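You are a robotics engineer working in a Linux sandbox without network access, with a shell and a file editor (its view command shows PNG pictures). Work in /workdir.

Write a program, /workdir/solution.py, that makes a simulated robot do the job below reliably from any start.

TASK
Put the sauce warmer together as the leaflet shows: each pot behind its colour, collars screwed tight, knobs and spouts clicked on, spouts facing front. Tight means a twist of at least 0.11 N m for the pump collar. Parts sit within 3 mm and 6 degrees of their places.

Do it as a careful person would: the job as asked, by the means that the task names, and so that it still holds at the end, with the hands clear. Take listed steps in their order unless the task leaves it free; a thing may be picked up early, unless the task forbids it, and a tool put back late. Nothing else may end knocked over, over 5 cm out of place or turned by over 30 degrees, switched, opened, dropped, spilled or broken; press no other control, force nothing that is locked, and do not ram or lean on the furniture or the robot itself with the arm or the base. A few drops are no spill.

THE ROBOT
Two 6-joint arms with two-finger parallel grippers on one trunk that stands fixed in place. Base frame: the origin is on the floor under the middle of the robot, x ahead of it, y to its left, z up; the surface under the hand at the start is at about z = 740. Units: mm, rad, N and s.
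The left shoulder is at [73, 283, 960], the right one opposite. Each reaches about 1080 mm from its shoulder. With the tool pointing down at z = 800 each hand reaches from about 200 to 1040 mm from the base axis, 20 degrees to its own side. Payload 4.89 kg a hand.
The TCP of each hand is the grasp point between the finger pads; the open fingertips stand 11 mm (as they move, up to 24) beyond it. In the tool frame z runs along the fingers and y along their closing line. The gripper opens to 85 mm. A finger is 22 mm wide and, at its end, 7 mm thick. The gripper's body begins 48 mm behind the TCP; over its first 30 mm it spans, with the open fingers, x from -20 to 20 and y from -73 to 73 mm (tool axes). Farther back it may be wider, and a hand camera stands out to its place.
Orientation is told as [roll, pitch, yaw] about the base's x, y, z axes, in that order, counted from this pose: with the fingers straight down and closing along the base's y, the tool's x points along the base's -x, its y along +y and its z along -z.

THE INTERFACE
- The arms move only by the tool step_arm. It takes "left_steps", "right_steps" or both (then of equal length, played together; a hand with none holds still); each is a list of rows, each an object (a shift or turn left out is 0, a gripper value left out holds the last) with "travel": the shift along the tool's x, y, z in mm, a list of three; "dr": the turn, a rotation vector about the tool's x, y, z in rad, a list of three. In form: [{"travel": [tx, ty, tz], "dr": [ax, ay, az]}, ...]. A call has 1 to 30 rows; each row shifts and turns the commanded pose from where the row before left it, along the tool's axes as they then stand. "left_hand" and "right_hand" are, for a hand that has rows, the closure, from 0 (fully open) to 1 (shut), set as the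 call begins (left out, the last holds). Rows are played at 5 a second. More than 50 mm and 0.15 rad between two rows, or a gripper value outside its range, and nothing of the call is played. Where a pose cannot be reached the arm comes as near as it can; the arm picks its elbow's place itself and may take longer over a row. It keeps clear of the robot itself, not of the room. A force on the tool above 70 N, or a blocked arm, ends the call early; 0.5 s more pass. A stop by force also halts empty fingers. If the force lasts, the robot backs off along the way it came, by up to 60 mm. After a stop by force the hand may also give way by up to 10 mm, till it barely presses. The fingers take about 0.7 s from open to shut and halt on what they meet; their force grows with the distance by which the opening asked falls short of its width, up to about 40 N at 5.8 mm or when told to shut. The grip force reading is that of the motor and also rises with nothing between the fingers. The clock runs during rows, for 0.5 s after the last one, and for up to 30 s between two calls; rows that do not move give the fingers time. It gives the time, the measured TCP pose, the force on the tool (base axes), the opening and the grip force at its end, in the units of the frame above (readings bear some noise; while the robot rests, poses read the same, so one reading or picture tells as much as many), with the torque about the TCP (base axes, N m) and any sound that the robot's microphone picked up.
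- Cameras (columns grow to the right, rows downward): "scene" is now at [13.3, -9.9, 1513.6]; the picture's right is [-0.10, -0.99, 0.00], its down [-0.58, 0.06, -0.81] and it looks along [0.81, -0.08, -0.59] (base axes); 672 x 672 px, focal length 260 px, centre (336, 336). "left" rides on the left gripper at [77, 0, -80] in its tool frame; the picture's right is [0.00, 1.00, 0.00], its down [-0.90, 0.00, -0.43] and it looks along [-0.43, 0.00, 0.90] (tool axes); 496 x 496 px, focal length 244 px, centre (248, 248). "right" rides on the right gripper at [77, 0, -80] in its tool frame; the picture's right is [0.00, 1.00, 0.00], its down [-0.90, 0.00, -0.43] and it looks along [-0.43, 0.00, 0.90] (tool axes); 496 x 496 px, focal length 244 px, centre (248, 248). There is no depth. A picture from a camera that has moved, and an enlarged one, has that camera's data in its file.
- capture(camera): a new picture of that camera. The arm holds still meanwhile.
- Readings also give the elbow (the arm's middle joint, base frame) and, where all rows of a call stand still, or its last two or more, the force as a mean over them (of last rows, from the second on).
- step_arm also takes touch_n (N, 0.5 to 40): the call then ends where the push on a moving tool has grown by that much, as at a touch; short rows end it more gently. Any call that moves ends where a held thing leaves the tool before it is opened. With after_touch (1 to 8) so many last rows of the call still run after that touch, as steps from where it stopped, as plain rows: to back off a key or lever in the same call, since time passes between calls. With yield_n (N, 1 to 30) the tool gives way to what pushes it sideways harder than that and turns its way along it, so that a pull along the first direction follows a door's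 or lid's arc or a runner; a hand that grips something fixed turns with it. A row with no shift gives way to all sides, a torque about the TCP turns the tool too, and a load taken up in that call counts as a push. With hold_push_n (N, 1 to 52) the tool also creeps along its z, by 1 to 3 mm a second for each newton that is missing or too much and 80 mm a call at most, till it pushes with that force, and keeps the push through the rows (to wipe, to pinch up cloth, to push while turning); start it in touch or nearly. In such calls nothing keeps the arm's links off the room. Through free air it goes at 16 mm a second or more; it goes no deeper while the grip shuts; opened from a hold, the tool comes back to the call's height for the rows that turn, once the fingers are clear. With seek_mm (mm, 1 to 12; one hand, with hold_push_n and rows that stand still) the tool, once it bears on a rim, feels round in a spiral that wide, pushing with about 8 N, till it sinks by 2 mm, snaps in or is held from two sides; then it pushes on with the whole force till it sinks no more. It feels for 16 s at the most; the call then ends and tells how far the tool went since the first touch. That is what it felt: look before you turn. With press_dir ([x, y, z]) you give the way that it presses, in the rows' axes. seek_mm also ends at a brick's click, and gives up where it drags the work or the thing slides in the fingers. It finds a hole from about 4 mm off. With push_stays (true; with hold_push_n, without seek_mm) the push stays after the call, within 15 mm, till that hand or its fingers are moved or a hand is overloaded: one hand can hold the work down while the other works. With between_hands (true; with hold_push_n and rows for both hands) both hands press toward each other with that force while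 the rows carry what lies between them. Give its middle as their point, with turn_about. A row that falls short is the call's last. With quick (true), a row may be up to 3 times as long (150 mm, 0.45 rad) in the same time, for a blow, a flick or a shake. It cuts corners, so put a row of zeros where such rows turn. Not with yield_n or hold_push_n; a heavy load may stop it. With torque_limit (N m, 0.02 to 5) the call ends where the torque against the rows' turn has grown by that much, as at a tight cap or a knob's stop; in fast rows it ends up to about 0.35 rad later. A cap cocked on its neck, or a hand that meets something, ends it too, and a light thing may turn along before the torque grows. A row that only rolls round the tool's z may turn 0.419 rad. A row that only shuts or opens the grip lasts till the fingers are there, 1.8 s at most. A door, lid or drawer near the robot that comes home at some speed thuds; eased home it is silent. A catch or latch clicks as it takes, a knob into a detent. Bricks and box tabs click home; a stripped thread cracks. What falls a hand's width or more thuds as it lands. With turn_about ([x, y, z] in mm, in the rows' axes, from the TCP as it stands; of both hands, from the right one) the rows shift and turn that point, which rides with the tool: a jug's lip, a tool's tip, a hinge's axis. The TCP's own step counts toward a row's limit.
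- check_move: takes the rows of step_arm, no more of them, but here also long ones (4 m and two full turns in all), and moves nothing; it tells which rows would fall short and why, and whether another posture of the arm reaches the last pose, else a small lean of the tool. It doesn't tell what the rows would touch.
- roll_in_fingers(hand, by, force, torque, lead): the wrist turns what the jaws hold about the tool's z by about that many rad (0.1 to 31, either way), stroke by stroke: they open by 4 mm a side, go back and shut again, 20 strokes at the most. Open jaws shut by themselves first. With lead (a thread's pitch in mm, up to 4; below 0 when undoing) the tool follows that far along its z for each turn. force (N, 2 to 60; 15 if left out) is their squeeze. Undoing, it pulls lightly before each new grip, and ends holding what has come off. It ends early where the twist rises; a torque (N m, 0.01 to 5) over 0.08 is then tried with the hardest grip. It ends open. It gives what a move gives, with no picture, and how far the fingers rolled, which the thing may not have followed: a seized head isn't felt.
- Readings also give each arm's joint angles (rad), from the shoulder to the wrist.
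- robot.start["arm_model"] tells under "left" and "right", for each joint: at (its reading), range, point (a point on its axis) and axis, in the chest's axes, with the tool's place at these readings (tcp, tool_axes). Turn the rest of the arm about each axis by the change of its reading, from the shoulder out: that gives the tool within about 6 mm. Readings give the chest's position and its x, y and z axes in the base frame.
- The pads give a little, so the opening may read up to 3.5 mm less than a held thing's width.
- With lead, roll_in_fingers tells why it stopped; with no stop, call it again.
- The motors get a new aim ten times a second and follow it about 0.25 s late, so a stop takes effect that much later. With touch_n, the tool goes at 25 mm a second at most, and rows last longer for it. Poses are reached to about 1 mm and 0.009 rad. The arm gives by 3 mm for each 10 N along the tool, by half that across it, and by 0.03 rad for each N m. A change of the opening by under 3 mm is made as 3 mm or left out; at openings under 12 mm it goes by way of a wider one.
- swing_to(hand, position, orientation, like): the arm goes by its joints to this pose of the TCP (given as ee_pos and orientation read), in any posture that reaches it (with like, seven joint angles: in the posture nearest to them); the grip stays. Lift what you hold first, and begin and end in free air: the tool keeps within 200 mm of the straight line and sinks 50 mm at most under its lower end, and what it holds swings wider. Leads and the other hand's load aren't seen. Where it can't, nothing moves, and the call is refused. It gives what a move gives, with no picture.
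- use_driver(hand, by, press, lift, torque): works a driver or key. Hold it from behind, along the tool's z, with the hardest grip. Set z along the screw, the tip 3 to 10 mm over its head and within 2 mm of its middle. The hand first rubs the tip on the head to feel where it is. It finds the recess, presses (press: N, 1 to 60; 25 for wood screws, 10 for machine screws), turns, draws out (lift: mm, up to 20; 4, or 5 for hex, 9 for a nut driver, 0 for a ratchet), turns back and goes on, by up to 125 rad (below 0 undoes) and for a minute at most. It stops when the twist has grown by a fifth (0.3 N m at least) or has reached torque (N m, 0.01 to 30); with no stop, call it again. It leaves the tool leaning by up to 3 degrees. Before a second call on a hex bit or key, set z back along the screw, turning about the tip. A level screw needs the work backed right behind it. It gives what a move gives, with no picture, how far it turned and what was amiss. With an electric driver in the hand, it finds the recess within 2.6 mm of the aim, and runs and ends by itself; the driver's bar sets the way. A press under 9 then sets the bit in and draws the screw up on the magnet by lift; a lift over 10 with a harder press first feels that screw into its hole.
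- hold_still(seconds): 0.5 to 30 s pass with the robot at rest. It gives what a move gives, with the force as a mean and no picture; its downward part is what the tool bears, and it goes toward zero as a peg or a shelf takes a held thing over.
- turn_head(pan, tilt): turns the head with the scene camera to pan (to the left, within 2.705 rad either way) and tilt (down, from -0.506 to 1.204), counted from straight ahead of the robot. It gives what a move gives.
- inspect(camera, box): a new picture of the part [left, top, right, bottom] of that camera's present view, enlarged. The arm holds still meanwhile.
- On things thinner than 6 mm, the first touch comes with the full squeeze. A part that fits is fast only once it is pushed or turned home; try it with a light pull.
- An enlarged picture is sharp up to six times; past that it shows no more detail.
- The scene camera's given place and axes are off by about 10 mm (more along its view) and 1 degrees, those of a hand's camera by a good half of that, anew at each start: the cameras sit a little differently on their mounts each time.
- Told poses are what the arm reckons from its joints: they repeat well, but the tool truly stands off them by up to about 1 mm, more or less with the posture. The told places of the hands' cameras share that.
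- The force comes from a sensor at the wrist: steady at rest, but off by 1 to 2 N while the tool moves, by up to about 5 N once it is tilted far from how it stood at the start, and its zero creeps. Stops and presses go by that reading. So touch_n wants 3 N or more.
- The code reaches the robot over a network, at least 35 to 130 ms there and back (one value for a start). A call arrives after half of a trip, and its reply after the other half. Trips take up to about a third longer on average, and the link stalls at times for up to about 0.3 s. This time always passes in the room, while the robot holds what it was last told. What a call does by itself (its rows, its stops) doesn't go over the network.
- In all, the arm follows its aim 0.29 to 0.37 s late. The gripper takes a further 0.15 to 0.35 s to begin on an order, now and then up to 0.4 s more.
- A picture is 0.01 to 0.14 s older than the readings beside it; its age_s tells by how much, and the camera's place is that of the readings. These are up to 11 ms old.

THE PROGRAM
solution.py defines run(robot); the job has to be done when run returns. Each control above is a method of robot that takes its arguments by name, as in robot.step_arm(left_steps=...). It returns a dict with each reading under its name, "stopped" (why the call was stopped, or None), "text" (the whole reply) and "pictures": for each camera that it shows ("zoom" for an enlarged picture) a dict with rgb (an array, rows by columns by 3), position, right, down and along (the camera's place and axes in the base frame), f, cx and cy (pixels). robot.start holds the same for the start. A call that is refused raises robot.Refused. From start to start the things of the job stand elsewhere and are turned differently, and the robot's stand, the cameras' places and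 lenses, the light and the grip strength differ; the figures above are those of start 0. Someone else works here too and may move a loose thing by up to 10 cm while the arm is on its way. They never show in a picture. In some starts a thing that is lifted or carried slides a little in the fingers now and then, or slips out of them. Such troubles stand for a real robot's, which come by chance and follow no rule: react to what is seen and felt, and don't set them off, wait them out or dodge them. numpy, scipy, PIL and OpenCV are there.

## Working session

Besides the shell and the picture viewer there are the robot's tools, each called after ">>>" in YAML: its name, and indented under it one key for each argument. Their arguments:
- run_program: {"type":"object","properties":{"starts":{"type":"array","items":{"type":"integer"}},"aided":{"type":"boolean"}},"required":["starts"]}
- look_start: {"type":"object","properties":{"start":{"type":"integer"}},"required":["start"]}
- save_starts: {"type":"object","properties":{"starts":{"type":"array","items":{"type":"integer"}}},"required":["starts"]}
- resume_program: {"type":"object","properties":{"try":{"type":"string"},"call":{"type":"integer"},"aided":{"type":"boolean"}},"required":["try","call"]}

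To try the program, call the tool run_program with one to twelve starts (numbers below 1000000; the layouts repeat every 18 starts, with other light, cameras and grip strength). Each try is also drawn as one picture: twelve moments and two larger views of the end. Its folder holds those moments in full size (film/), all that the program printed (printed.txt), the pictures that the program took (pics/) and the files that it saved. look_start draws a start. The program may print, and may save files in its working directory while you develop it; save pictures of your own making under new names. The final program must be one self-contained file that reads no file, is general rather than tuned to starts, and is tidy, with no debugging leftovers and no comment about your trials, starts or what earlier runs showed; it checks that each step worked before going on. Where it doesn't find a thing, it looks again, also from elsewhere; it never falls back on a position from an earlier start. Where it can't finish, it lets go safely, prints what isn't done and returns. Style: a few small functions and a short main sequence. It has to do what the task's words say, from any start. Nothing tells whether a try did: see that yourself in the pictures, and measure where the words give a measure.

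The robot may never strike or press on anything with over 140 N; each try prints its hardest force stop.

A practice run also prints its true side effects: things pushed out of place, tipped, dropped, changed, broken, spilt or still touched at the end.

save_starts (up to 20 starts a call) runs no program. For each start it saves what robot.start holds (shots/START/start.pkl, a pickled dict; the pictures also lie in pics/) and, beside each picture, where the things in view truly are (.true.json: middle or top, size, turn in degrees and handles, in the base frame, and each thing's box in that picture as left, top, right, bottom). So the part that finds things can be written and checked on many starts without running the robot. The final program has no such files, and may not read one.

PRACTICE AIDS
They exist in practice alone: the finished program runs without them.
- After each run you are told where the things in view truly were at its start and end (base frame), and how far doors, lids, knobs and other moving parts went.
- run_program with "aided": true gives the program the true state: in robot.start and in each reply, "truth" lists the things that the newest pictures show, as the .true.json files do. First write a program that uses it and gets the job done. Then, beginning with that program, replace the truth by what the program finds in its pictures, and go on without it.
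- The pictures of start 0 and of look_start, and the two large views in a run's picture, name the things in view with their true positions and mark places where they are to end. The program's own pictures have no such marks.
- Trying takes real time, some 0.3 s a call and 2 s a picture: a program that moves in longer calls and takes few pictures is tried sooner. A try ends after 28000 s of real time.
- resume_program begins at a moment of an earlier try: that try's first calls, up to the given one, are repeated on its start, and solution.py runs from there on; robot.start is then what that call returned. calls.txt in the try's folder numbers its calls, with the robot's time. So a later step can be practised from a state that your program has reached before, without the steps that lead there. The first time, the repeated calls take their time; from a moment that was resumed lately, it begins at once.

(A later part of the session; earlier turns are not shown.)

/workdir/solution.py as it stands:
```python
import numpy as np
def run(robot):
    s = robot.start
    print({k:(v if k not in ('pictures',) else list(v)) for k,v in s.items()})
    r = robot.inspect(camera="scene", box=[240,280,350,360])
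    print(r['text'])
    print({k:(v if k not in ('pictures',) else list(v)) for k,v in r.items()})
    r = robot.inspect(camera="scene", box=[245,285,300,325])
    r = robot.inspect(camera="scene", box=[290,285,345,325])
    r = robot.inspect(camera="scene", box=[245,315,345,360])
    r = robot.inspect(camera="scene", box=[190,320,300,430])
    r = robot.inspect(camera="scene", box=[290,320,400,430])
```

View /workdir/dev/all.png

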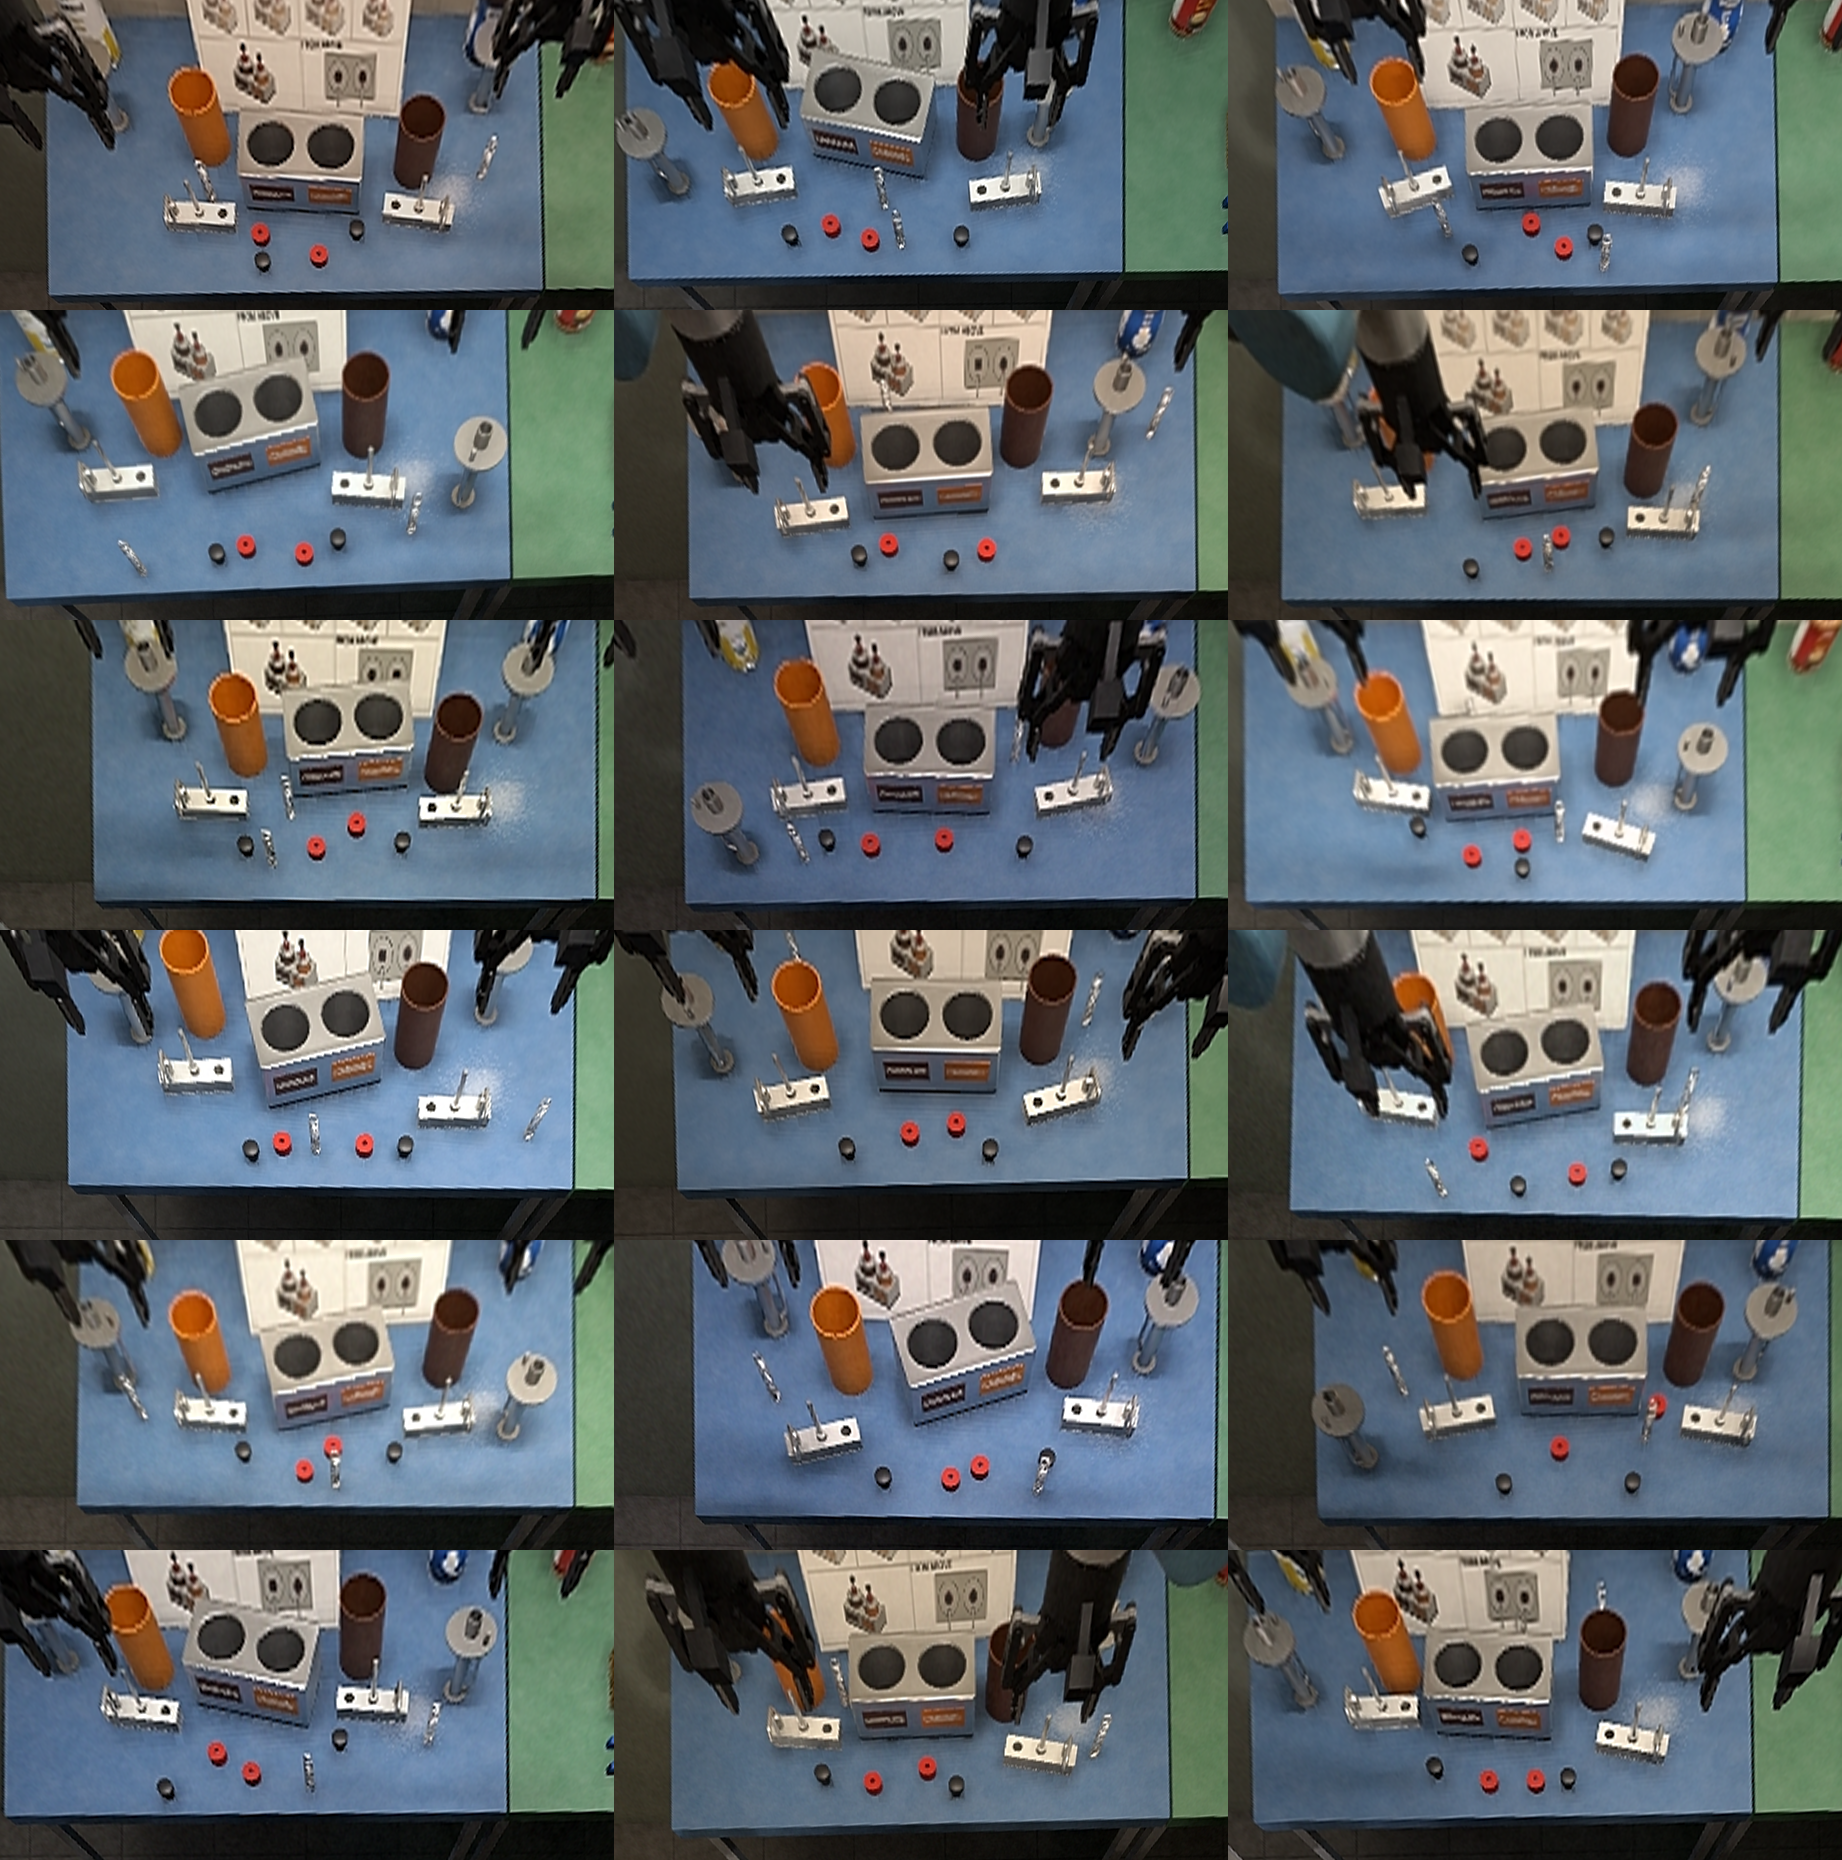

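```bash
cd /workdir; cat > dev/base.py <<'EOF'
import numpy as np, cv2, pickle, time
from scipy.spatial.transform import Rotation as Rot
DOWN = np.diag([-1.0, 1.0, -1.0])
def rot(roll=0,pitch=0,yaw=0): return Rot.from_euler('xyz',[roll,pitch,yaw]).as_matrix()@DOWN
def brief(r,side):
    keys=['time_s',side+'_ee_pos',side+'_orientation',side+'_contact_force',side+'_moment',side+'_opening',side+'_gripper_force']
    extra=[l for l in r['text'].split('\n') if not l.startswith(('left_','right_','chest','time_s','head pan'))]
    return ' '.join(str(r.get(k)) for k in keys)+f" stopped={r['stopped']} {extra} pics={list(r.get('pictures',{}))}"
class Arm:
    def __init__(s,robot,side):
        s.robot=robot; s.side=side; s.read(robot.start)
    def read(s,r):
        s.r=r; s.pos=np.array(r[s.side+'_ee_pos'],float); s.R=rot(*r[s.side+'_orientation']); s.opening=r[s.side+'_opening']
        s.force=np.array(r[s.side+'_contact_force'])
    def rows(s,path,step=45,turn=0.14):
        p,R=s.pos,s.R; rows=[]
        for (p1,R1) in path:
            p1=np.array(p1,float); R1=R if R1 is None else R1
            rv=Rot.from_matrix(R.T@R1).as_rotvec()
            n=max(1,int(np.ceil(max(np.linalg.norm(p1-p)/step,np.linalg.norm(rv)/turn))))
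            for i in range(n):
                Ri=R@Rot.from_rotvec(rv*i/n).as_matrix()
                rows.append({'travel':(Ri.T@(p1-p)/n).tolist(),'dr':(rv/n).tolist()})
            p,R=p1,R1
        return rows
    def play(s,rows,tag='',**kw):
        for i in range(0,len(rows),30):
            r=s.robot.step_arm(**{s.side+'_steps':rows[i:i+30]},**kw); s.read(r)
            if r['stopped']: break
        print(s.side[0],tag,brief(r,s.side)); return r
    def go(s,p,R=None,step=45,turn=0.14,**kw):
        return s.play(s.rows([(p,R)],step,turn),f'go{np.round(p,1).tolist()}',**kw)
    def path(s,path,step=45,**kw):
        return s.play(s.rows(path,step),'path',**kw)
    def grip(s,width,n=1):
        return s.play([{'travel':[0,0,0]}]*n,f'grip{width}',**{s.side+'_hand':float(np.clip(1-width/85,0,1))})
    def cam(s):
        al=s.R@np.array([-0.43,0,0.9028]); return s.pos+s.R@np.array([77,0,-80.]), s.R@np.array([0,1.,0]), s.R@np.array([-0.9028,0,-0.43]), al
    def zoom(s,P,size):
        c,r,d,a=s.cam(); v=np.array(P,float)-c; z=v@a
        u,w=248+243.7*(v@r)/z,248+243.7*(v@d)/z; h=size/2*243.7/z
        u=np.clip(u,h,496-h); w=np.clip(w,h,496-h)
        return s.robot.inspect(camera=s.side,box=[int(u-h),int(w-h),int(u+h),int(w+h)])['pictures']['zoom']
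    def view(s,P,R,dist):
        al=R@np.array([-0.3,0,0.954]); c=np.array(P,float)-al*dist
        return c-R@np.array([77,0,-80.]),R
def things(r,name): return [t for t in r['truth'] if t['name']==name]
EOF
cat > dev/e1.py <<'EOF'
def run(robot):
    L,R=Arm(robot,'left'),Arm(robot,'right')
    t0=time.time()
    # pump body at 955,479
    P=[955,479,830]
    p,Rm=L.view(P,rot(0,0,0),230); L.go(p,Rm); L.zoom(P,130)
    p,Rm=L.view(P,rot(0,0.3,0),230); L.go(p,Rm); L.zoom([955,479,850],110)
    P=[955,479,805]
    p,Rm=L.view(P,rot(0,-1.1,0),260); L.go(p,Rm); L.zoom(P,150)
    L.go([700,400,1000],rot())
    P=[720,320,780]
    p,Rm=L.view(P,rot(0,0.3,0),230); L.go(p,Rm); L.zoom(P,150)
    p,Rm=L.view(P,rot(0,-1.0,0),230); L.go(p,Rm); L.zoom(P,150)
    L.go([700,400,1000],rot())
    P=[706,346,785]
    p,Rm=L.view(P,rot(0,-0.9,-1.57),220); L.go(p,Rm); L.zoom(P,100)
    L.go([700,400,1000],rot())
    P=[811,120,800]
    p,Rm=L.view(P,rot(0,0.1,0),240); L.go(p,Rm); L.zoom(P,160)
    P=[660,162,750]
    p,Rm=L.view(P,rot(0,-0.8,-1.2),260); L.go(p,Rm); L.zoom(P,120)
    print(time.time()-t0)
EOF
cat dev/base.py dev/e1.py > solution.py
```

```text
(no output)
```

>>> run_program:
  starts: [0]

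```text
start 0: the program ran to its end; ended at 29 s after 19 calls; force stops 0; side effects: none; picture: runs/003_start0/film.png
truly, at the start (base frame, mm): sauce warmer housing middle [811.0, 67.0, 780.0], turned -93.0 degrees; brown sauce pot middle [838.0, -174.0, 790.0], turned -8.0 degrees; pump body middle [955.0, 479.0, 801.0], turned -169.0 degrees; pump spring middle [782.0, 273.0, 775.0], turned 81.0 degrees; plunger middle [729.0, 293.0, 786.0], turned -93.0 degrees; orange sauce pot middle [895.0, 273.0, 790.0], turned -92.0 degrees; pump body middle [987.0, -325.0, 801.0], turned -73.0 degrees; pump spring middle [825.0, -324.0, 775.0], turned 171.0 degrees; plunger middle [732.0, -180.0, 786.0], turned -100.0 degrees; pump collar middle [692.0, 165.0, 748.0], turned -90.0 degrees; spout middle [706.0, 346.0, 785.0], turned -93.0 degrees; pump knob middle [628.0, 160.0, 753.0], turned -137.0 degrees; pump collar middle [644.0, 38.0, 748.0], turned -68.0 degrees; spout middle [698.0, -227.0, 785.0], turned -100.0 degrees; pump knob middle [695.0, -46.0, 753.0], turned -79.0 degrees; draining block middle [732.0, -180.0, 768.0], turned -100.0 degrees
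truly, at the end (base frame, mm): sauce warmer housing middle [811.0, 67.0, 780.0], turned -93.0 degrees; brown sauce pot middle [838.0, -174.0, 790.0], turned -8.0 degrees; pump body middle [955.0, 479.0, 801.0], turned -169.0 degrees; pump spring middle [782.0, 273.0, 775.0], turned 81.0 degrees; plunger middle [729.0, 293.0, 786.0], turned -93.0 degrees; orange sauce pot middle [895.0, 273.0, 790.0], turned -92.0 degrees; pump body middle [987.0, -325.0, 801.0], turned -73.0 degrees; pump spring middle [825.0, -324.0, 775.0], turned 171.0 degrees; plunger middle [732.0, -180.0, 786.0], turned -100.0 degrees; pump collar middle [692.0, 165.0, 748.0], turned -90.0 degrees; spout middle [706.0, 346.0, 785.0], turned -93.0 degrees; pump knob middle [628.0, 160.0, 753.0], turned -137.0 degrees; pump collar middle [644.0, 38.0, 748.0], turned -68.0 degrees; spout middle [698.0, -227.0, 785.0], turned -100.0 degrees; pump knob middle [695.0, -46.0, 753.0], turned -79.0 degrees; draining block middle [729.0, 293.0, 768.0], turned -93.0 degrees
0.1 stopped=None ['left hand out of reach, approached as far as the arm can: row 11 (row 11: joint 3 at its end (1 is at the shoulder); short by 18.0 mm and 0.0 rad)', "left joints allow a turn about the tool's z of: [2.793, -3.142]"] pics=[]
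l go[1003.8, 479.0, 960.8] 4.0 [945.0, 473.2, 972.6] [0.0, -0.002, 0.0] [0.2, -0.3, 0.1] [0.03, 0.02, -0.02] 85.2 0.0 stopped=None ['left hand out of reach, approached as far as the arm can: row 1 (row 1: joint 3 at its end (1 is at the shoulder); short by 20.0 mm and 0.105 rad)', "left joints allow a turn about the tool's z of: [2.793, -3.142]"] pics=[]
l go[804.8, 479.0, 880.3] 6.5 [804.4, 478.6, 880.6] [0.005, -1.096, -0.005] [1.3, 0.4, 0.1] [-0.02, 0.13, 0.0] 85.2 0.1 stopped=None ["left joints allow a turn about the tool's z of: [2.793, -3.142]"] pics=[]
l go[700, 400, 1000] 8.8 [699.8, 400.6, 999.9] [0.0, -0.007, 0.0] [-0.1, -0.1, -0.1] [0.04, -0.01, -0.01] 85.2 0.1 stopped=None ["left joints allow a turn about the tool's z of: [2.793, -3.142]"] pics=[]
l go[768.8, 320.0, 910.8] 10.4 [768.5, 319.9, 909.5] [0.0, 0.302, 0.0] [-0.6, -0.4, 0.6] [0.06, -0.1, -0.04] 85.2 0.1 stopped=None ["left joints allow a turn about the tool's z of: [2.967, -2.967]"] pics=[]
l go[607.0, 320.0, 862.1] 13.1 [606.9, 319.7, 863.8] [-0.011, -1.0, 0.007] [1.5, 0.3, -0.1] [-0.02, 0.07, 0.01] 85.2 0.1 stopped=None ["left joints allow a turn about the tool's z of: [2.967, -2.967]"] pics=[]
l go[700, 400, 1000] 15.3 [700.6, 399.4, 999.9] [0.003, -0.002, -0.001] [0.1, -0.3, -0.2] [0.04, 0.03, -0.02] 85.2 0.1 stopped=None ["left joints allow a turn about the tool's z of: [2.793, -3.142]"] pics=[]
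l go[705.9, 440.9, 874.4] 18.7 [705.2, 441.9, 874.0] [0.0, -0.903, -1.563] [-1.0, -2.0, 0.9] [0.39, -0.05, 0.16] 85.2 0.0 stopped=None ["left joints allow a turn about the tool's z of: [0.698, -5.236]"] pics=[]
l go[700, 400, 1000] 22.0 [700.4, 399.2, 999.3] [0.008, -0.002, -0.005] [0.1, 0.2, -0.1] [0.01, 0.02, -0.02] 85.2 0.1 stopped=None ["left joints allow a turn about the tool's z of: [2.793, -3.142]"] pics=[]
l go[830.8, 120.0, 947.7] 24.9 [831.9, 121.1, 948.7] [-0.005, 0.104, 0.004] [-0.4, -0.3, 0.0] [0.03, -0.05, -0.03] 85.2 0.0 stopped=None ["left joints allow a turn about the tool's z of: [3.142, -2.793]"] pics=[]
l go[616.1, 275.0, 866.4] 28.7 [615.2, 273.8, 866.2] [-0.002, -0.799, -1.199] [-0.4, -1.2, 0.6] [0.27, 0.03, 0.1] 85.2 0.0 stopped=None ["left joints allow a turn about the tool's z of: [1.571, -4.538]"] pics=[]
28.362982034683228
```

```bash
cd /workdir; d=$(ls -d runs/* | tail -1); cat $d/printed.txt; ls $d/pics | grep png | tr '\n' ' '
```

```text
l go[963.0, 479.0, 969.4] 3.1 [945.1, 473.2, 972.6] [0.0, -0.002, 0.0] [0.0, 0.0, 0.1] [-0.02, 0.0, -0.01] 85.2 0.1 stopped=None ['left hand out of reach, approached as far as the arm can: row 11 (row 11: joint 3 at its end (1 is at the shoulder); short by 18.0 mm and 0.0 rad)', "left joints allow a turn about the tool's z of: [2.793, -3.142]"] pics=[]
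l go[1003.8, 479.0, 960.8] 4.0 [945.0, 473.2, 972.6] [0.0, -0.002, 0.0] [0.2, -0.3, 0.1] [0.03, 0.02, -0.02] 85.2 0.0 stopped=None ['left hand out of reach, approached as far as the arm can: row 1 (row 1: joint 3 at its end (1 is at the shoulder); short by 20.0 mm and 0.105 rad)', "left joints allow a turn about the tool's z of: [2.793, -3.142]"] pics=[]
l go[804.8, 479.0, 880.3] 6.5 [804.4, 478.6, 880.6] [0.005, -1.096, -0.005] [1.3, 0.4, 0.1] [-0.02, 0.13, 0.0] 85.2 0.1 stopped=None ["left joints allow a turn about the tool's z of: [2.793, -3.142]"] pics=[]
l go[700, 400, 1000] 8.8 [699.8, 400.6, 999.9] [0.0, -0.007, 0.0] [-0.1, -0.1, -0.1] [0.04, -0.01, -0.01] 85.2 0.1 stopped=None ["left joints allow a turn about the tool's z of: [2.793, -3.142]"] pics=[]
l go[768.8, 320.0, 910.8] 10.4 [768.5, 319.9, 909.5] [0.0, 0.302, 0.0] [-0.6, -0.4, 0.6] [0.06, -0.1, -0.04] 85.2 0.1 stopped=None ["left joints allow a turn about the tool's z of: [2.967, -2.967]"] pics=[]
l go[607.0, 320.0, 862.1] 13.1 [606.9, 319.7, 863.8] [-0.011, -1.0, 0.007] [1.5, 0.3, -0.1] [-0.02, 0.07, 0.01] 85.2 0.1 stopped=None ["left joints allow a turn about the tool's z of: [2.967, -2.967]"] pics=[]
l go[700, 400, 1000] 15.3 [700.6, 399.4, 999.9] [0.003, -0.002, -0.001] [0.1, -0.3, -0.2] [0.04, 0.03, -0.02] 85.2 0.1 stopped=None ["left joints allow a turn about the tool's z of: [2.793, -3.142]"] pics=[]
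l go[705.9, 440.9, 874.4] 18.7 [705.2, 441.9, 874.0] [0.0, -0.903, -1.563] [-1.0, -2.0, 0.9] [0.39, -0.05, 0.16] 85.2 0.0 stopped=None ["left joints allow a turn about the tool's z of: [0.698, -5.236]"] pics=[]
l go[700, 400, 1000] 22.0 [700.4, 399.2, 999.3] [0.008, -0.002, -0.005] [0.1, 0.2, -0.1] [0.01, 0.02, -0.02] 85.2 0.1 stopped=None ["left joints allow a turn about the tool's z of: [2.793, -3.142]"] pics=[]
l go[830.8, 120.0, 947.7] 24.9 [831.9, 121.1, 948.7] [-0.005, 0.104, 0.004] [-0.4, -0.3, 0.0] [0.03, -0.05, -0.03] 85.2 0.0 stopped=None ["left joints allow a turn about the tool's z of: [3.142, -2.793]"] pics=[]
l go[616.1, 275.0, 866.4] 28.7 [615.2, 273.8, 866.2] [-0.002, -0.799, -1.199] [-0.4, -1.2, 0.6] [0.27, 0.03, 0.1] 85.2 0.0 stopped=None ["left joints allow a turn about the tool's z of: [1.571, -4.538]"] pics=[]
28.362982034683228
000_left.png 000_right.png 000_scene.png 002_zoom.png 004_zoom.png 007_zoom.png 010_zoom.png 013_zoom.png 017_zoom.png 021_zoom.png 023_zoom.png 
```

```bash
cd /workdir; cat > dev/mont.py <<'EOF'
import sys,glob,cv2,numpy as np
def mont(files,out,cols=4,size=496,flip=False):
    ims=[]
    for f in files:
        im=cv2.imread(f) if isinstance(f,str) else f
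        if flip: im=im[::-1,::-1].copy()
        h,w=im.shape[:2]; k=size/max(h,w)
        im=cv2.resize(im,(int(w*k),int(h*k)),interpolation=cv2.INTER_AREA if k<1 else cv2.INTER_CUBIC)
        c=np.zeros((size,size,3),'u1'); c[:im.shape[0],:im.shape[1]]=im
        if isinstance(f,str): cv2.putText(c,f.split('/')[-1][:-4],(4,14),0,0.5,(0,255,255),1)
        ims.append(c)
    while len(ims)%cols: ims.append(np.zeros((size,size,3),'u1'))
    cv2.imwrite(out,np.vstack([np.hstack(ims[i:i+cols]) for i in range(0,len(ims),cols)]))
if __name__=='__main__':
    cols,size,flip=int(sys.argv[1]),int(sys.argv[2]),int(sys.argv[3])
    mont(sys.argv[4:],'/workdir/dev/m.png',cols,size,flip)
EOF
python3 dev/mont.py 4 496 1 runs/003_start0/pics/*zoom.png
```

```text
(no output)
```

View /workdir/dev/m.png

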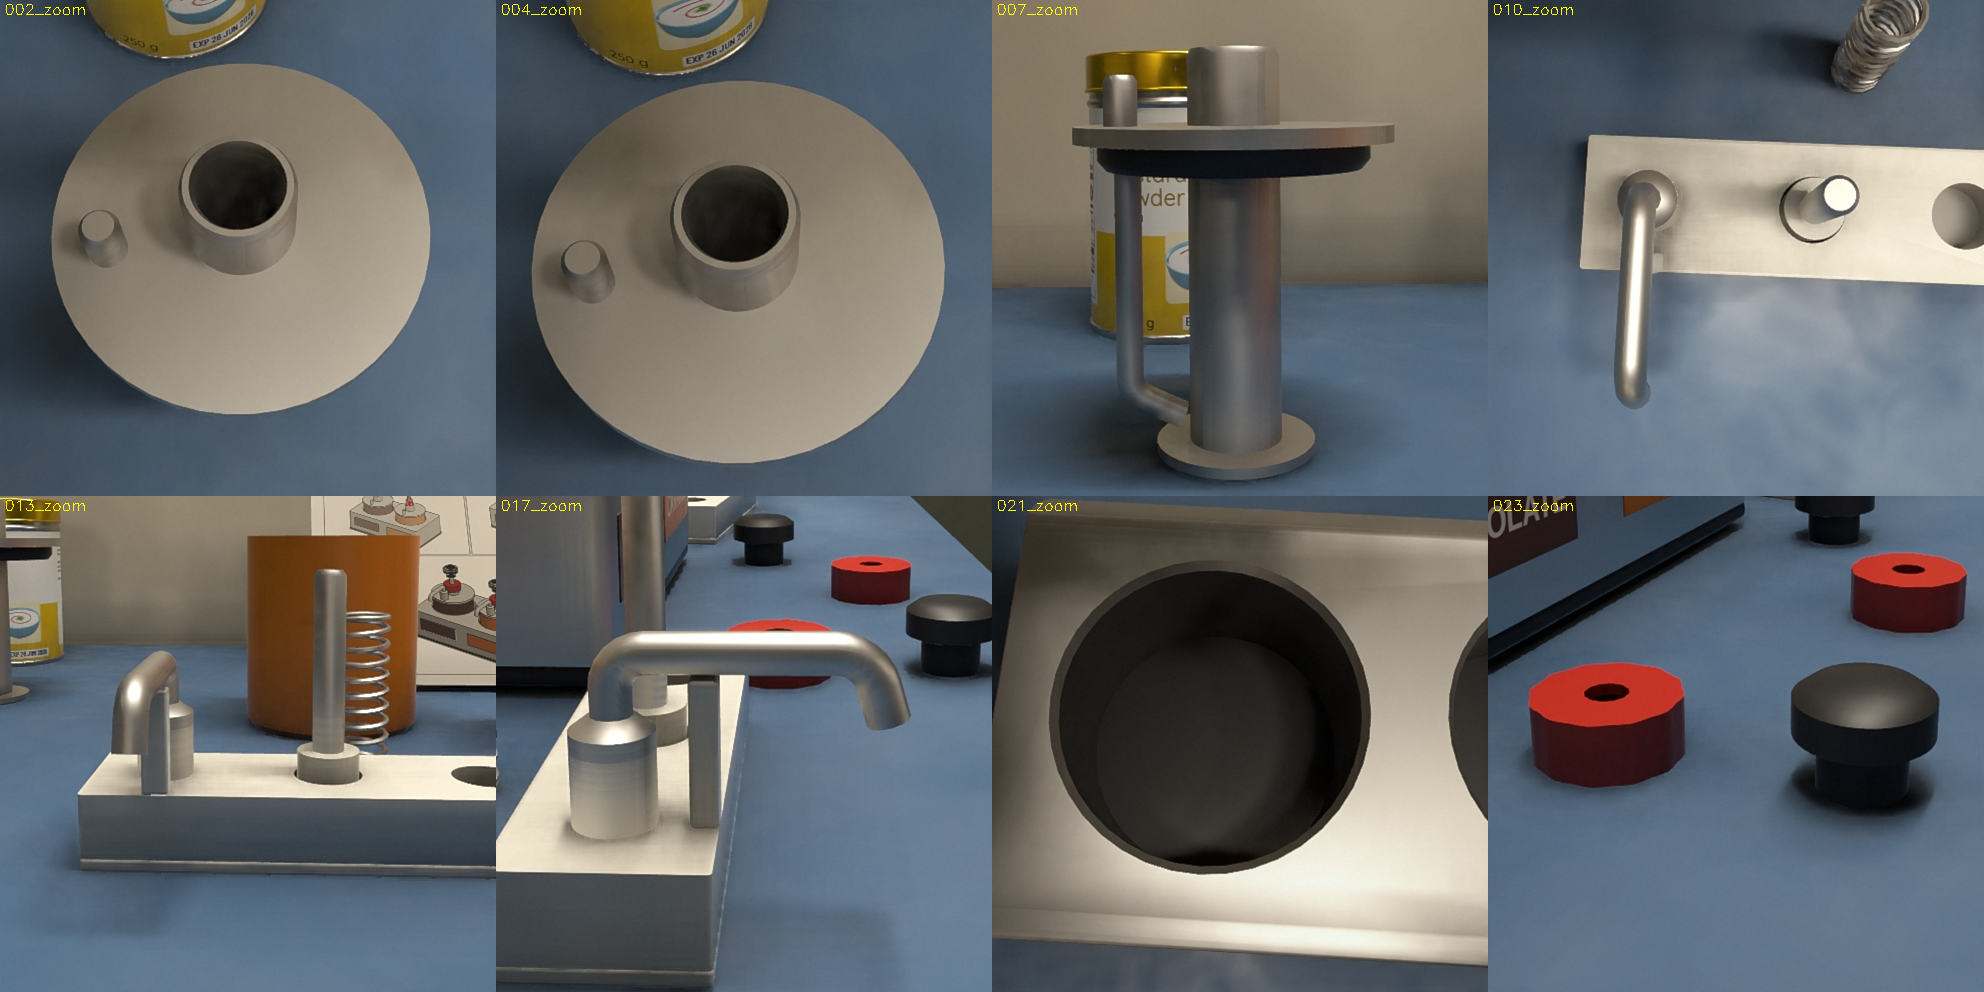

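```bash
cd /workdir; cat > dev/kin0.py <<'EOF'
import pickle,json,numpy as np
from scipy.spatial.transform import Rotation as Rot
d=pickle.load(open('/workdir/shots/0/start.pkl','rb'))
def fk(m,q):
    R=np.eye(3); t=np.zeros(3); pts=[];axs=[]
    for i in range(7):
        a=np.array(m['axis'][i]); p=np.array(m['point'][i])
        pts.append(R@p+t); axs.append(R@a)
        if np.linalg.norm(a)<.5: continue
        Ri=Rot.from_rotvec(a/np.linalg.norm(a)*(q[i]-m['at'][i])).as_matrix()
        t=R@(p-Ri@p)+t; R=R@Ri
    return R@np.array(m['tcp'])+t, R@np.array(m['tool_axes']).T, np.array(pts),np.array(axs)
np.set_printoptions(precision=2,suppress=True)
for s in ['left','right']:
    for q in ([0,0,0,0,0,0,0],[0,0,0,np.pi/2,np.pi/2,np.pi/2,0]):
        o=fk(d['arm_model'][s],q); print(s,q); print(o[0],o[1].tolist().__len__()); print(np.round(o[1],2).T.tolist()); print(np.round(o[2],1).tolist()); print(np.round(o[3],2).tolist())
for s in range(18):
    t=json.load(open(f'/workdir/shots/{s}/pics/000_scene.true.json'))['things']
    h=[o for o in t if 'housing' in o['name']][0]
    a=np.radians(h['yaw']); u=np.array([np.cos(a),np.sin(a)])
    out=[]
    for sg in (-1,1):
        w=np.array(h['centre'][:2])+sg*57*u
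        out.append((w.round().tolist(),round(np.hypot(w[0]-60,w[1]-420)),round(np.hypot(w[0]-60,w[1]+420))))
    print(s,out)
EOF
python3 dev/kin0.py
sed -i "s/^        print(s.side\[0\],tag,brief(r,s.side)); return r/        log(s.side[0],tag,brief(r,s.side)); return r/" dev/base.py
cat >> dev/base.py <<'EOF'
def log(*a):
    with open('log.txt','a') as f: print(*a,file=f)
EOF
cat > dev/e2.py <<'EOF'
def run(robot):
    L,R=Arm(robot,'left'),Arm(robot,'right')
    data=[]
    def shot(A,P,Rm,dist,size):
        p,Rm=A.view(P,Rm,dist); A.go(p,Rm)
        r=robot.hold_still(seconds=0.5); A.read(r)
        z=A.zoom(P,size)
        data.append(dict(side=A.side,pic=z,pos=A.pos,R=A.R,q=r[A.side+'_joint angles'],P=P))
    P=[644,38,756]
    for A in (L,R):
        home=A.pos.copy()
        A.go([600,38,950],rot())
        for yaw,pitch,dist in [(0,0,210),(0,0,330),(0.8,0,230),(1.57,0,210),(1.57,0,330),(2.6,0,230),(0,0,260),(-1.57,0,210),(-2.6,0,260),(-1.2,0.3,230),(0,-0.4,230),(0,0.4,230)]:
            shot(A,P,rot(0,pitch,yaw),dist,70)
        A.go([600,38,950],rot())
        data.append(dict(side=A.side,pic=robot.capture(camera=A.side)['pictures'][A.side],pos=A.pos,R=A.R,P=None))
        A.go(home,rot())
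    pickle.dump(data,open('data.pkl','wb'))
EOF
cat dev/base.py dev/e2.py > solution.py
```

```text
left [0, 0, 0, 0, 0, 0, 0]
[159.97  44.04 817.  ] 3
[[-1.0, -0.0, 0.0], [-0.0, -0.0, -1.0], [0.0, -1.0, 0.0]]
[[60.0, 420.0, 0.0], [60.0, 282.0, 0.0], [60.0, 282.0, 0.0], [60.0, 413.0, 425.0], [60.0, 413.0, 817.0], [60.0, 286.0, 817.0], [160.0, 186.0, 817.0]]
[[0.0, 0.0, -1.0], [-0.0, 1.0, 0.0], [0.0, 0.0, 0.0], [-0.0, 1.0, -0.0], [0.0, -1.0, 0.0], [1.0, 0.0, -0.0], [-0.0, 1.0, -0.0]]
left [0, 0, 0, 1.5707963267948966, 1.5707963267948966, 1.5707963267948966, 0]
[552.   286.   182.98] 3
[[-1.0, -0.0, 0.0], [0.0, 1.0, -0.0], [-0.0, -0.0, -1.0]]
[[60.0, 420.0, 0.0], [60.0, 282.0, 0.0], [60.0, 282.0, 0.0], [60.0, 413.0, 425.0], [452.1, 413.0, 424.9], [452.0, 286.0, 424.9], [552.0, 286.0, 325.0]]
[[0.0, 0.0, -1.0], [-0.0, 1.0, 0.0], [0.0, 0.0, 0.0], [-0.0, 1.0, -0.0], [0.0, -1.0, 0.0], [1.0, 0.0, -0.0], [0.0, 0.0, 1.0]]
right [0, 0, 0, 0, 0, 0, 0]
[160.   -43.99 817.02] 3
[[-1.0, 0.0, -0.0], [-0.0, -0.0, 1.0], [0.0, 1.0, 0.0]]
[[60.0, -420.0, 0.0], [60.0, -282.0, 0.0], [60.0, -282.0, 0.0], [60.0, -413.0, 424.9], [60.0, -413.0, 816.9], [60.0, -286.0, 816.9], [160.0, -186.0, 816.9]]
[[0.0, 0.0, 1.0], [0.0, 1.0, 0.0], [0.0, 0.0, 0.0], [0.0, 1.0, -0.0], [-0.0, -1.0, 0.0], [-1.0, 0.0, -0.0], [0.0, 1.0, 0.0]]
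right [0, 0, 0, 1.5707963267948966, 1.5707963267948966, 1.5707963267948966, 0]
[ 552.05 -285.94  182.98] 3
[[-1.0, -0.0, -0.0], [-0.0, 1.0, 0.0], [0.0, 0.0, -1.0]]
[[60.0, -420.0, 0.0], [60.0, -282.0, 0.0], [60.0, -282.0, 0.0], [60.0, -413.0, 424.9], [452.0, -413.0, 425.0], [452.0, -286.0, 425.0], [552.0, -286.0, 325.0]]
[[0.0, 0.0, 1.0], [0.0, 1.0, 0.0], [0.0, 0.0, 0.0], [0.0, 1.0, -0.0], [-0.0, -1.0, 0.0], [-1.0, 0.0, -0.0], [0.0, 0.0, -1.0]]
0 [([814.0, 124.0], 810, 930), ([808.0, 10.0], 853, 863)]
1 [([880.0, 238.0], 840, 1051), ([854.0, 126.0], 847, 964)]
2 [([807.0, 127.0], 802, 926), ([809.0, 13.0], 852, 865)]
3 [([850.0, 228.0], 813, 1022), ([872.0, 116.0], 867, 973)]
4 [([801.0, 119.0], 800, 916), ([807.0, 5.0], 854, 859)]
5 [([816.0, 131.0], 810, 935), ([828.0, 17.0], 867, 884)]
6 [([859.0, 40.0], 885, 922), ([869.0, -74.0], 948, 880)]
7 [([821.0, 109.0], 822, 927), ([817.0, -5.0], 868, 863)]
8 [([811.0, 184.0], 787, 964), ([817.0, 70.0], 834, 902)]
9 [([862.0, 103.0], 862, 958), ([890.0, -7.0], 933, 927)]
10 [([877.0, 77.0], 886, 956), ([873.0, -37.0], 933, 899)]
11 [([825.0, 158.0], 809, 959), ([847.0, 46.0], 871, 915)]
12 [([860.0, 88.0], 866, 948), ([886.0, -24.0], 937, 916)]
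13 [([836.0, 31.0], 869, 898), ([870.0, -79.0], 951, 879)]
14 [([847.0, 33.0], 877, 908), ([847.0, -81.0], 933, 857)]
15 [([907.0, 232.0], 868, 1068), ([881.0, 120.0], 874, 983)]
16 [([872.0, 147.0], 857, 990), ([872.0, 33.0], 900, 930)]
17 [([861.0, 205.0], 829, 1016), ([853.0, 91.0], 859, 943)]
```

>>> run_program:
  starts: [0]

```text
start 0: the program ran to its end; ended at 97 s after 80 calls; force stops 0; side effects: none; picture: runs/004_start0/film.png
truly, at the start (base frame, mm): sauce warmer housing middle [811.0, 67.0, 780.0], turned -93.0 degrees; brown sauce pot middle [838.0, -174.0, 790.0], turned -8.0 degrees; pump body middle [955.0, 479.0, 801.0], turned -169.0 degrees; pump spring middle [782.0, 273.0, 775.0], turned 81.0 degrees; plunger middle [729.0, 293.0, 786.0], turned -93.0 degrees; orange sauce pot middle [895.0, 273.0, 790.0], turned -92.0 degrees; pump body middle [987.0, -325.0, 801.0], turned -73.0 degrees; pump spring middle [825.0, -324.0, 775.0], turned 171.0 degrees; plunger middle [732.0, -180.0, 786.0], turned -100.0 degrees; pump collar middle [692.0, 165.0, 748.0], turned -90.0 degrees; spout middle [706.0, 346.0, 785.0], turned -93.0 degrees; pump knob middle [628.0, 160.0, 753.0], turned -137.0 degrees; pump collar middle [644.0, 38.0, 748.0], turned -68.0 degrees; spout middle [698.0, -227.0, 785.0], turned -100.0 degrees; pump knob middle [695.0, -46.0, 753.0], turned -79.0 degrees; draining block middle [732.0, -180.0, 768.0], turned -100.0 degrees
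truly, at the end (base frame, mm): sauce warmer housing middle [811.0, 67.0, 780.0], turned -93.0 degrees; brown sauce pot middle [838.0, -174.0, 790.0], turned -8.0 degrees; pump body middle [955.0, 479.0, 801.0], turned -169.0 degrees; pump spring middle [782.0, 273.0, 775.0], turned 81.0 degrees; plunger middle [729.0, 293.0, 786.0], turned -93.0 degrees; orange sauce pot middle [895.0, 273.0, 790.0], turned -92.0 degrees; pump body middle [987.0, -325.0, 801.0], turned -73.0 degrees; pump spring middle [825.0, -324.0, 775.0], turned 171.0 degrees; plunger middle [732.0, -180.0, 786.0], turned -100.0 degrees; pump collar middle [692.0, 165.0, 748.0], turned -90.0 degrees; spout middle [706.0, 346.0, 785.0], turned -93.0 degrees; pump knob middle [628.0, 160.0, 753.0], turned -137.0 degrees; pump collar middle [644.0, 38.0, 748.0], turned -68.0 degrees; spout middle [698.0, -227.0, 785.0], turned -100.0 degrees; pump knob middle [695.0, -46.0, 753.0], turned -79.0 degrees; draining block middle [732.0, -180.0, 768.0], turned -100.0 degrees
```

```bash
cd /workdir; d=$(ls -d runs/* | tail -1); ls $d; cut -c1-120 $d/log.txt | head -14; python3 dev/mont.py 8 240 1 $d/pics/*zoom.png
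```

```text
calls.txt
data.pkl
film
film.png
log.txt
pics
printed.txt
solution.py
l go[600, 38, 950] 3.1 [599.3, 38.6, 949.7] [0.0, 0.0, 0.0] [0.2, 0.0, -0.1] [-0.02, 0.01, -0.01] 85.2 0.1 stopped=None 
l go[658.0, 38.0, 876.3] 4.4 [658.8, 38.0, 876.7] [0.0, 0.002, 0.0] [0.0, -0.1, 0.3] [0.02, -0.01, -0.03] 85.2 0.0 stopp
l go[622.0, 38.0, 990.8] 7.5 [622.6, 36.7, 989.8] [0.0, 0.0, 0.0] [0.2, 0.4, -0.3] [-0.06, 0.03, -0.01] 85.2 0.1 stopped
l go[649.6, 43.7, 895.4] 11.3 [648.8, 43.8, 896.2] [0.0, -0.002, 0.799] [0.0, -0.2, 0.7] [0.02, 0.0, 0.0] 85.2 0.0 stopp
l go[644.0, 52.0, 876.3] 14.3 [643.5, 51.9, 876.1] [0.002, -0.002, 1.571] [-0.1, 0.2, 0.0] [-0.03, -0.02, -0.02] 85.2 0.
l go[644.0, 16.0, 990.8] 16.6 [643.5, 16.7, 991.2] [-0.002, 0.005, 1.569] [0.3, 0.3, -0.2] [-0.04, 0.03, -0.01] 85.2 0.0
l go[637.1, 42.1, 895.4] 19.9 [637.6, 42.4, 895.9] [0.0, -0.002, 2.604] [-0.2, 0.1, 0.4] [0.0, -0.04, 0.0] 85.2 0.1 stop
l go[643.0, 38.0, 924.0] 25.4 [642.9, 37.4, 924.9] [0.002, -0.002, -0.002] [0.0, 0.2, -0.2] [-0.04, 0.01, -0.03] 85.2 0.
l go[644.0, 24.0, 876.3] 29.6 [644.2, 24.1, 876.3] [-0.002, 0.003, -1.574] [0.0, 0.3, 0.2] [-0.04, -0.01, 0.01] 85.2 0.1
l go[644.9, 38.5, 924.0] 32.9 [644.4, 38.6, 923.7] [0.002, 0.002, -2.604] [-0.1, -0.3, 0.2] [0.04, -0.01, 0.0] 85.2 0.1 
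l go[661.7, -7.5, 886.8] 36.8 [662.2, -6.9, 887.0] [0.002, 0.302, -1.197] [0.2, -0.1, 0.5] [-0.05, 0.01, -0.01] 85.2 0.0
l go[597.1, 38.0, 887.5] 40.5 [597.0, 37.0, 888.4] [-0.004, -0.4, 0.005] [0.5, 0.6, -0.4] [-0.09, 0.03, -0.02] 85.2 0.0 
l go[705.7, 38.0, 881.3] 43.5 [706.2, 38.3, 880.7] [-0.004, 0.401, 0.0] [-0.6, -1.1, 1.0] [0.16, -0.12, -0.09] 85.2 0.0 
l go[600, 38, 950] 46.6 [600.2, 37.7, 950.2] [0.002, 0.004, 0.0] [-0.2, -0.3, 0.0] [0.04, -0.03, -0.02] 85.2 0.1 stopped
```

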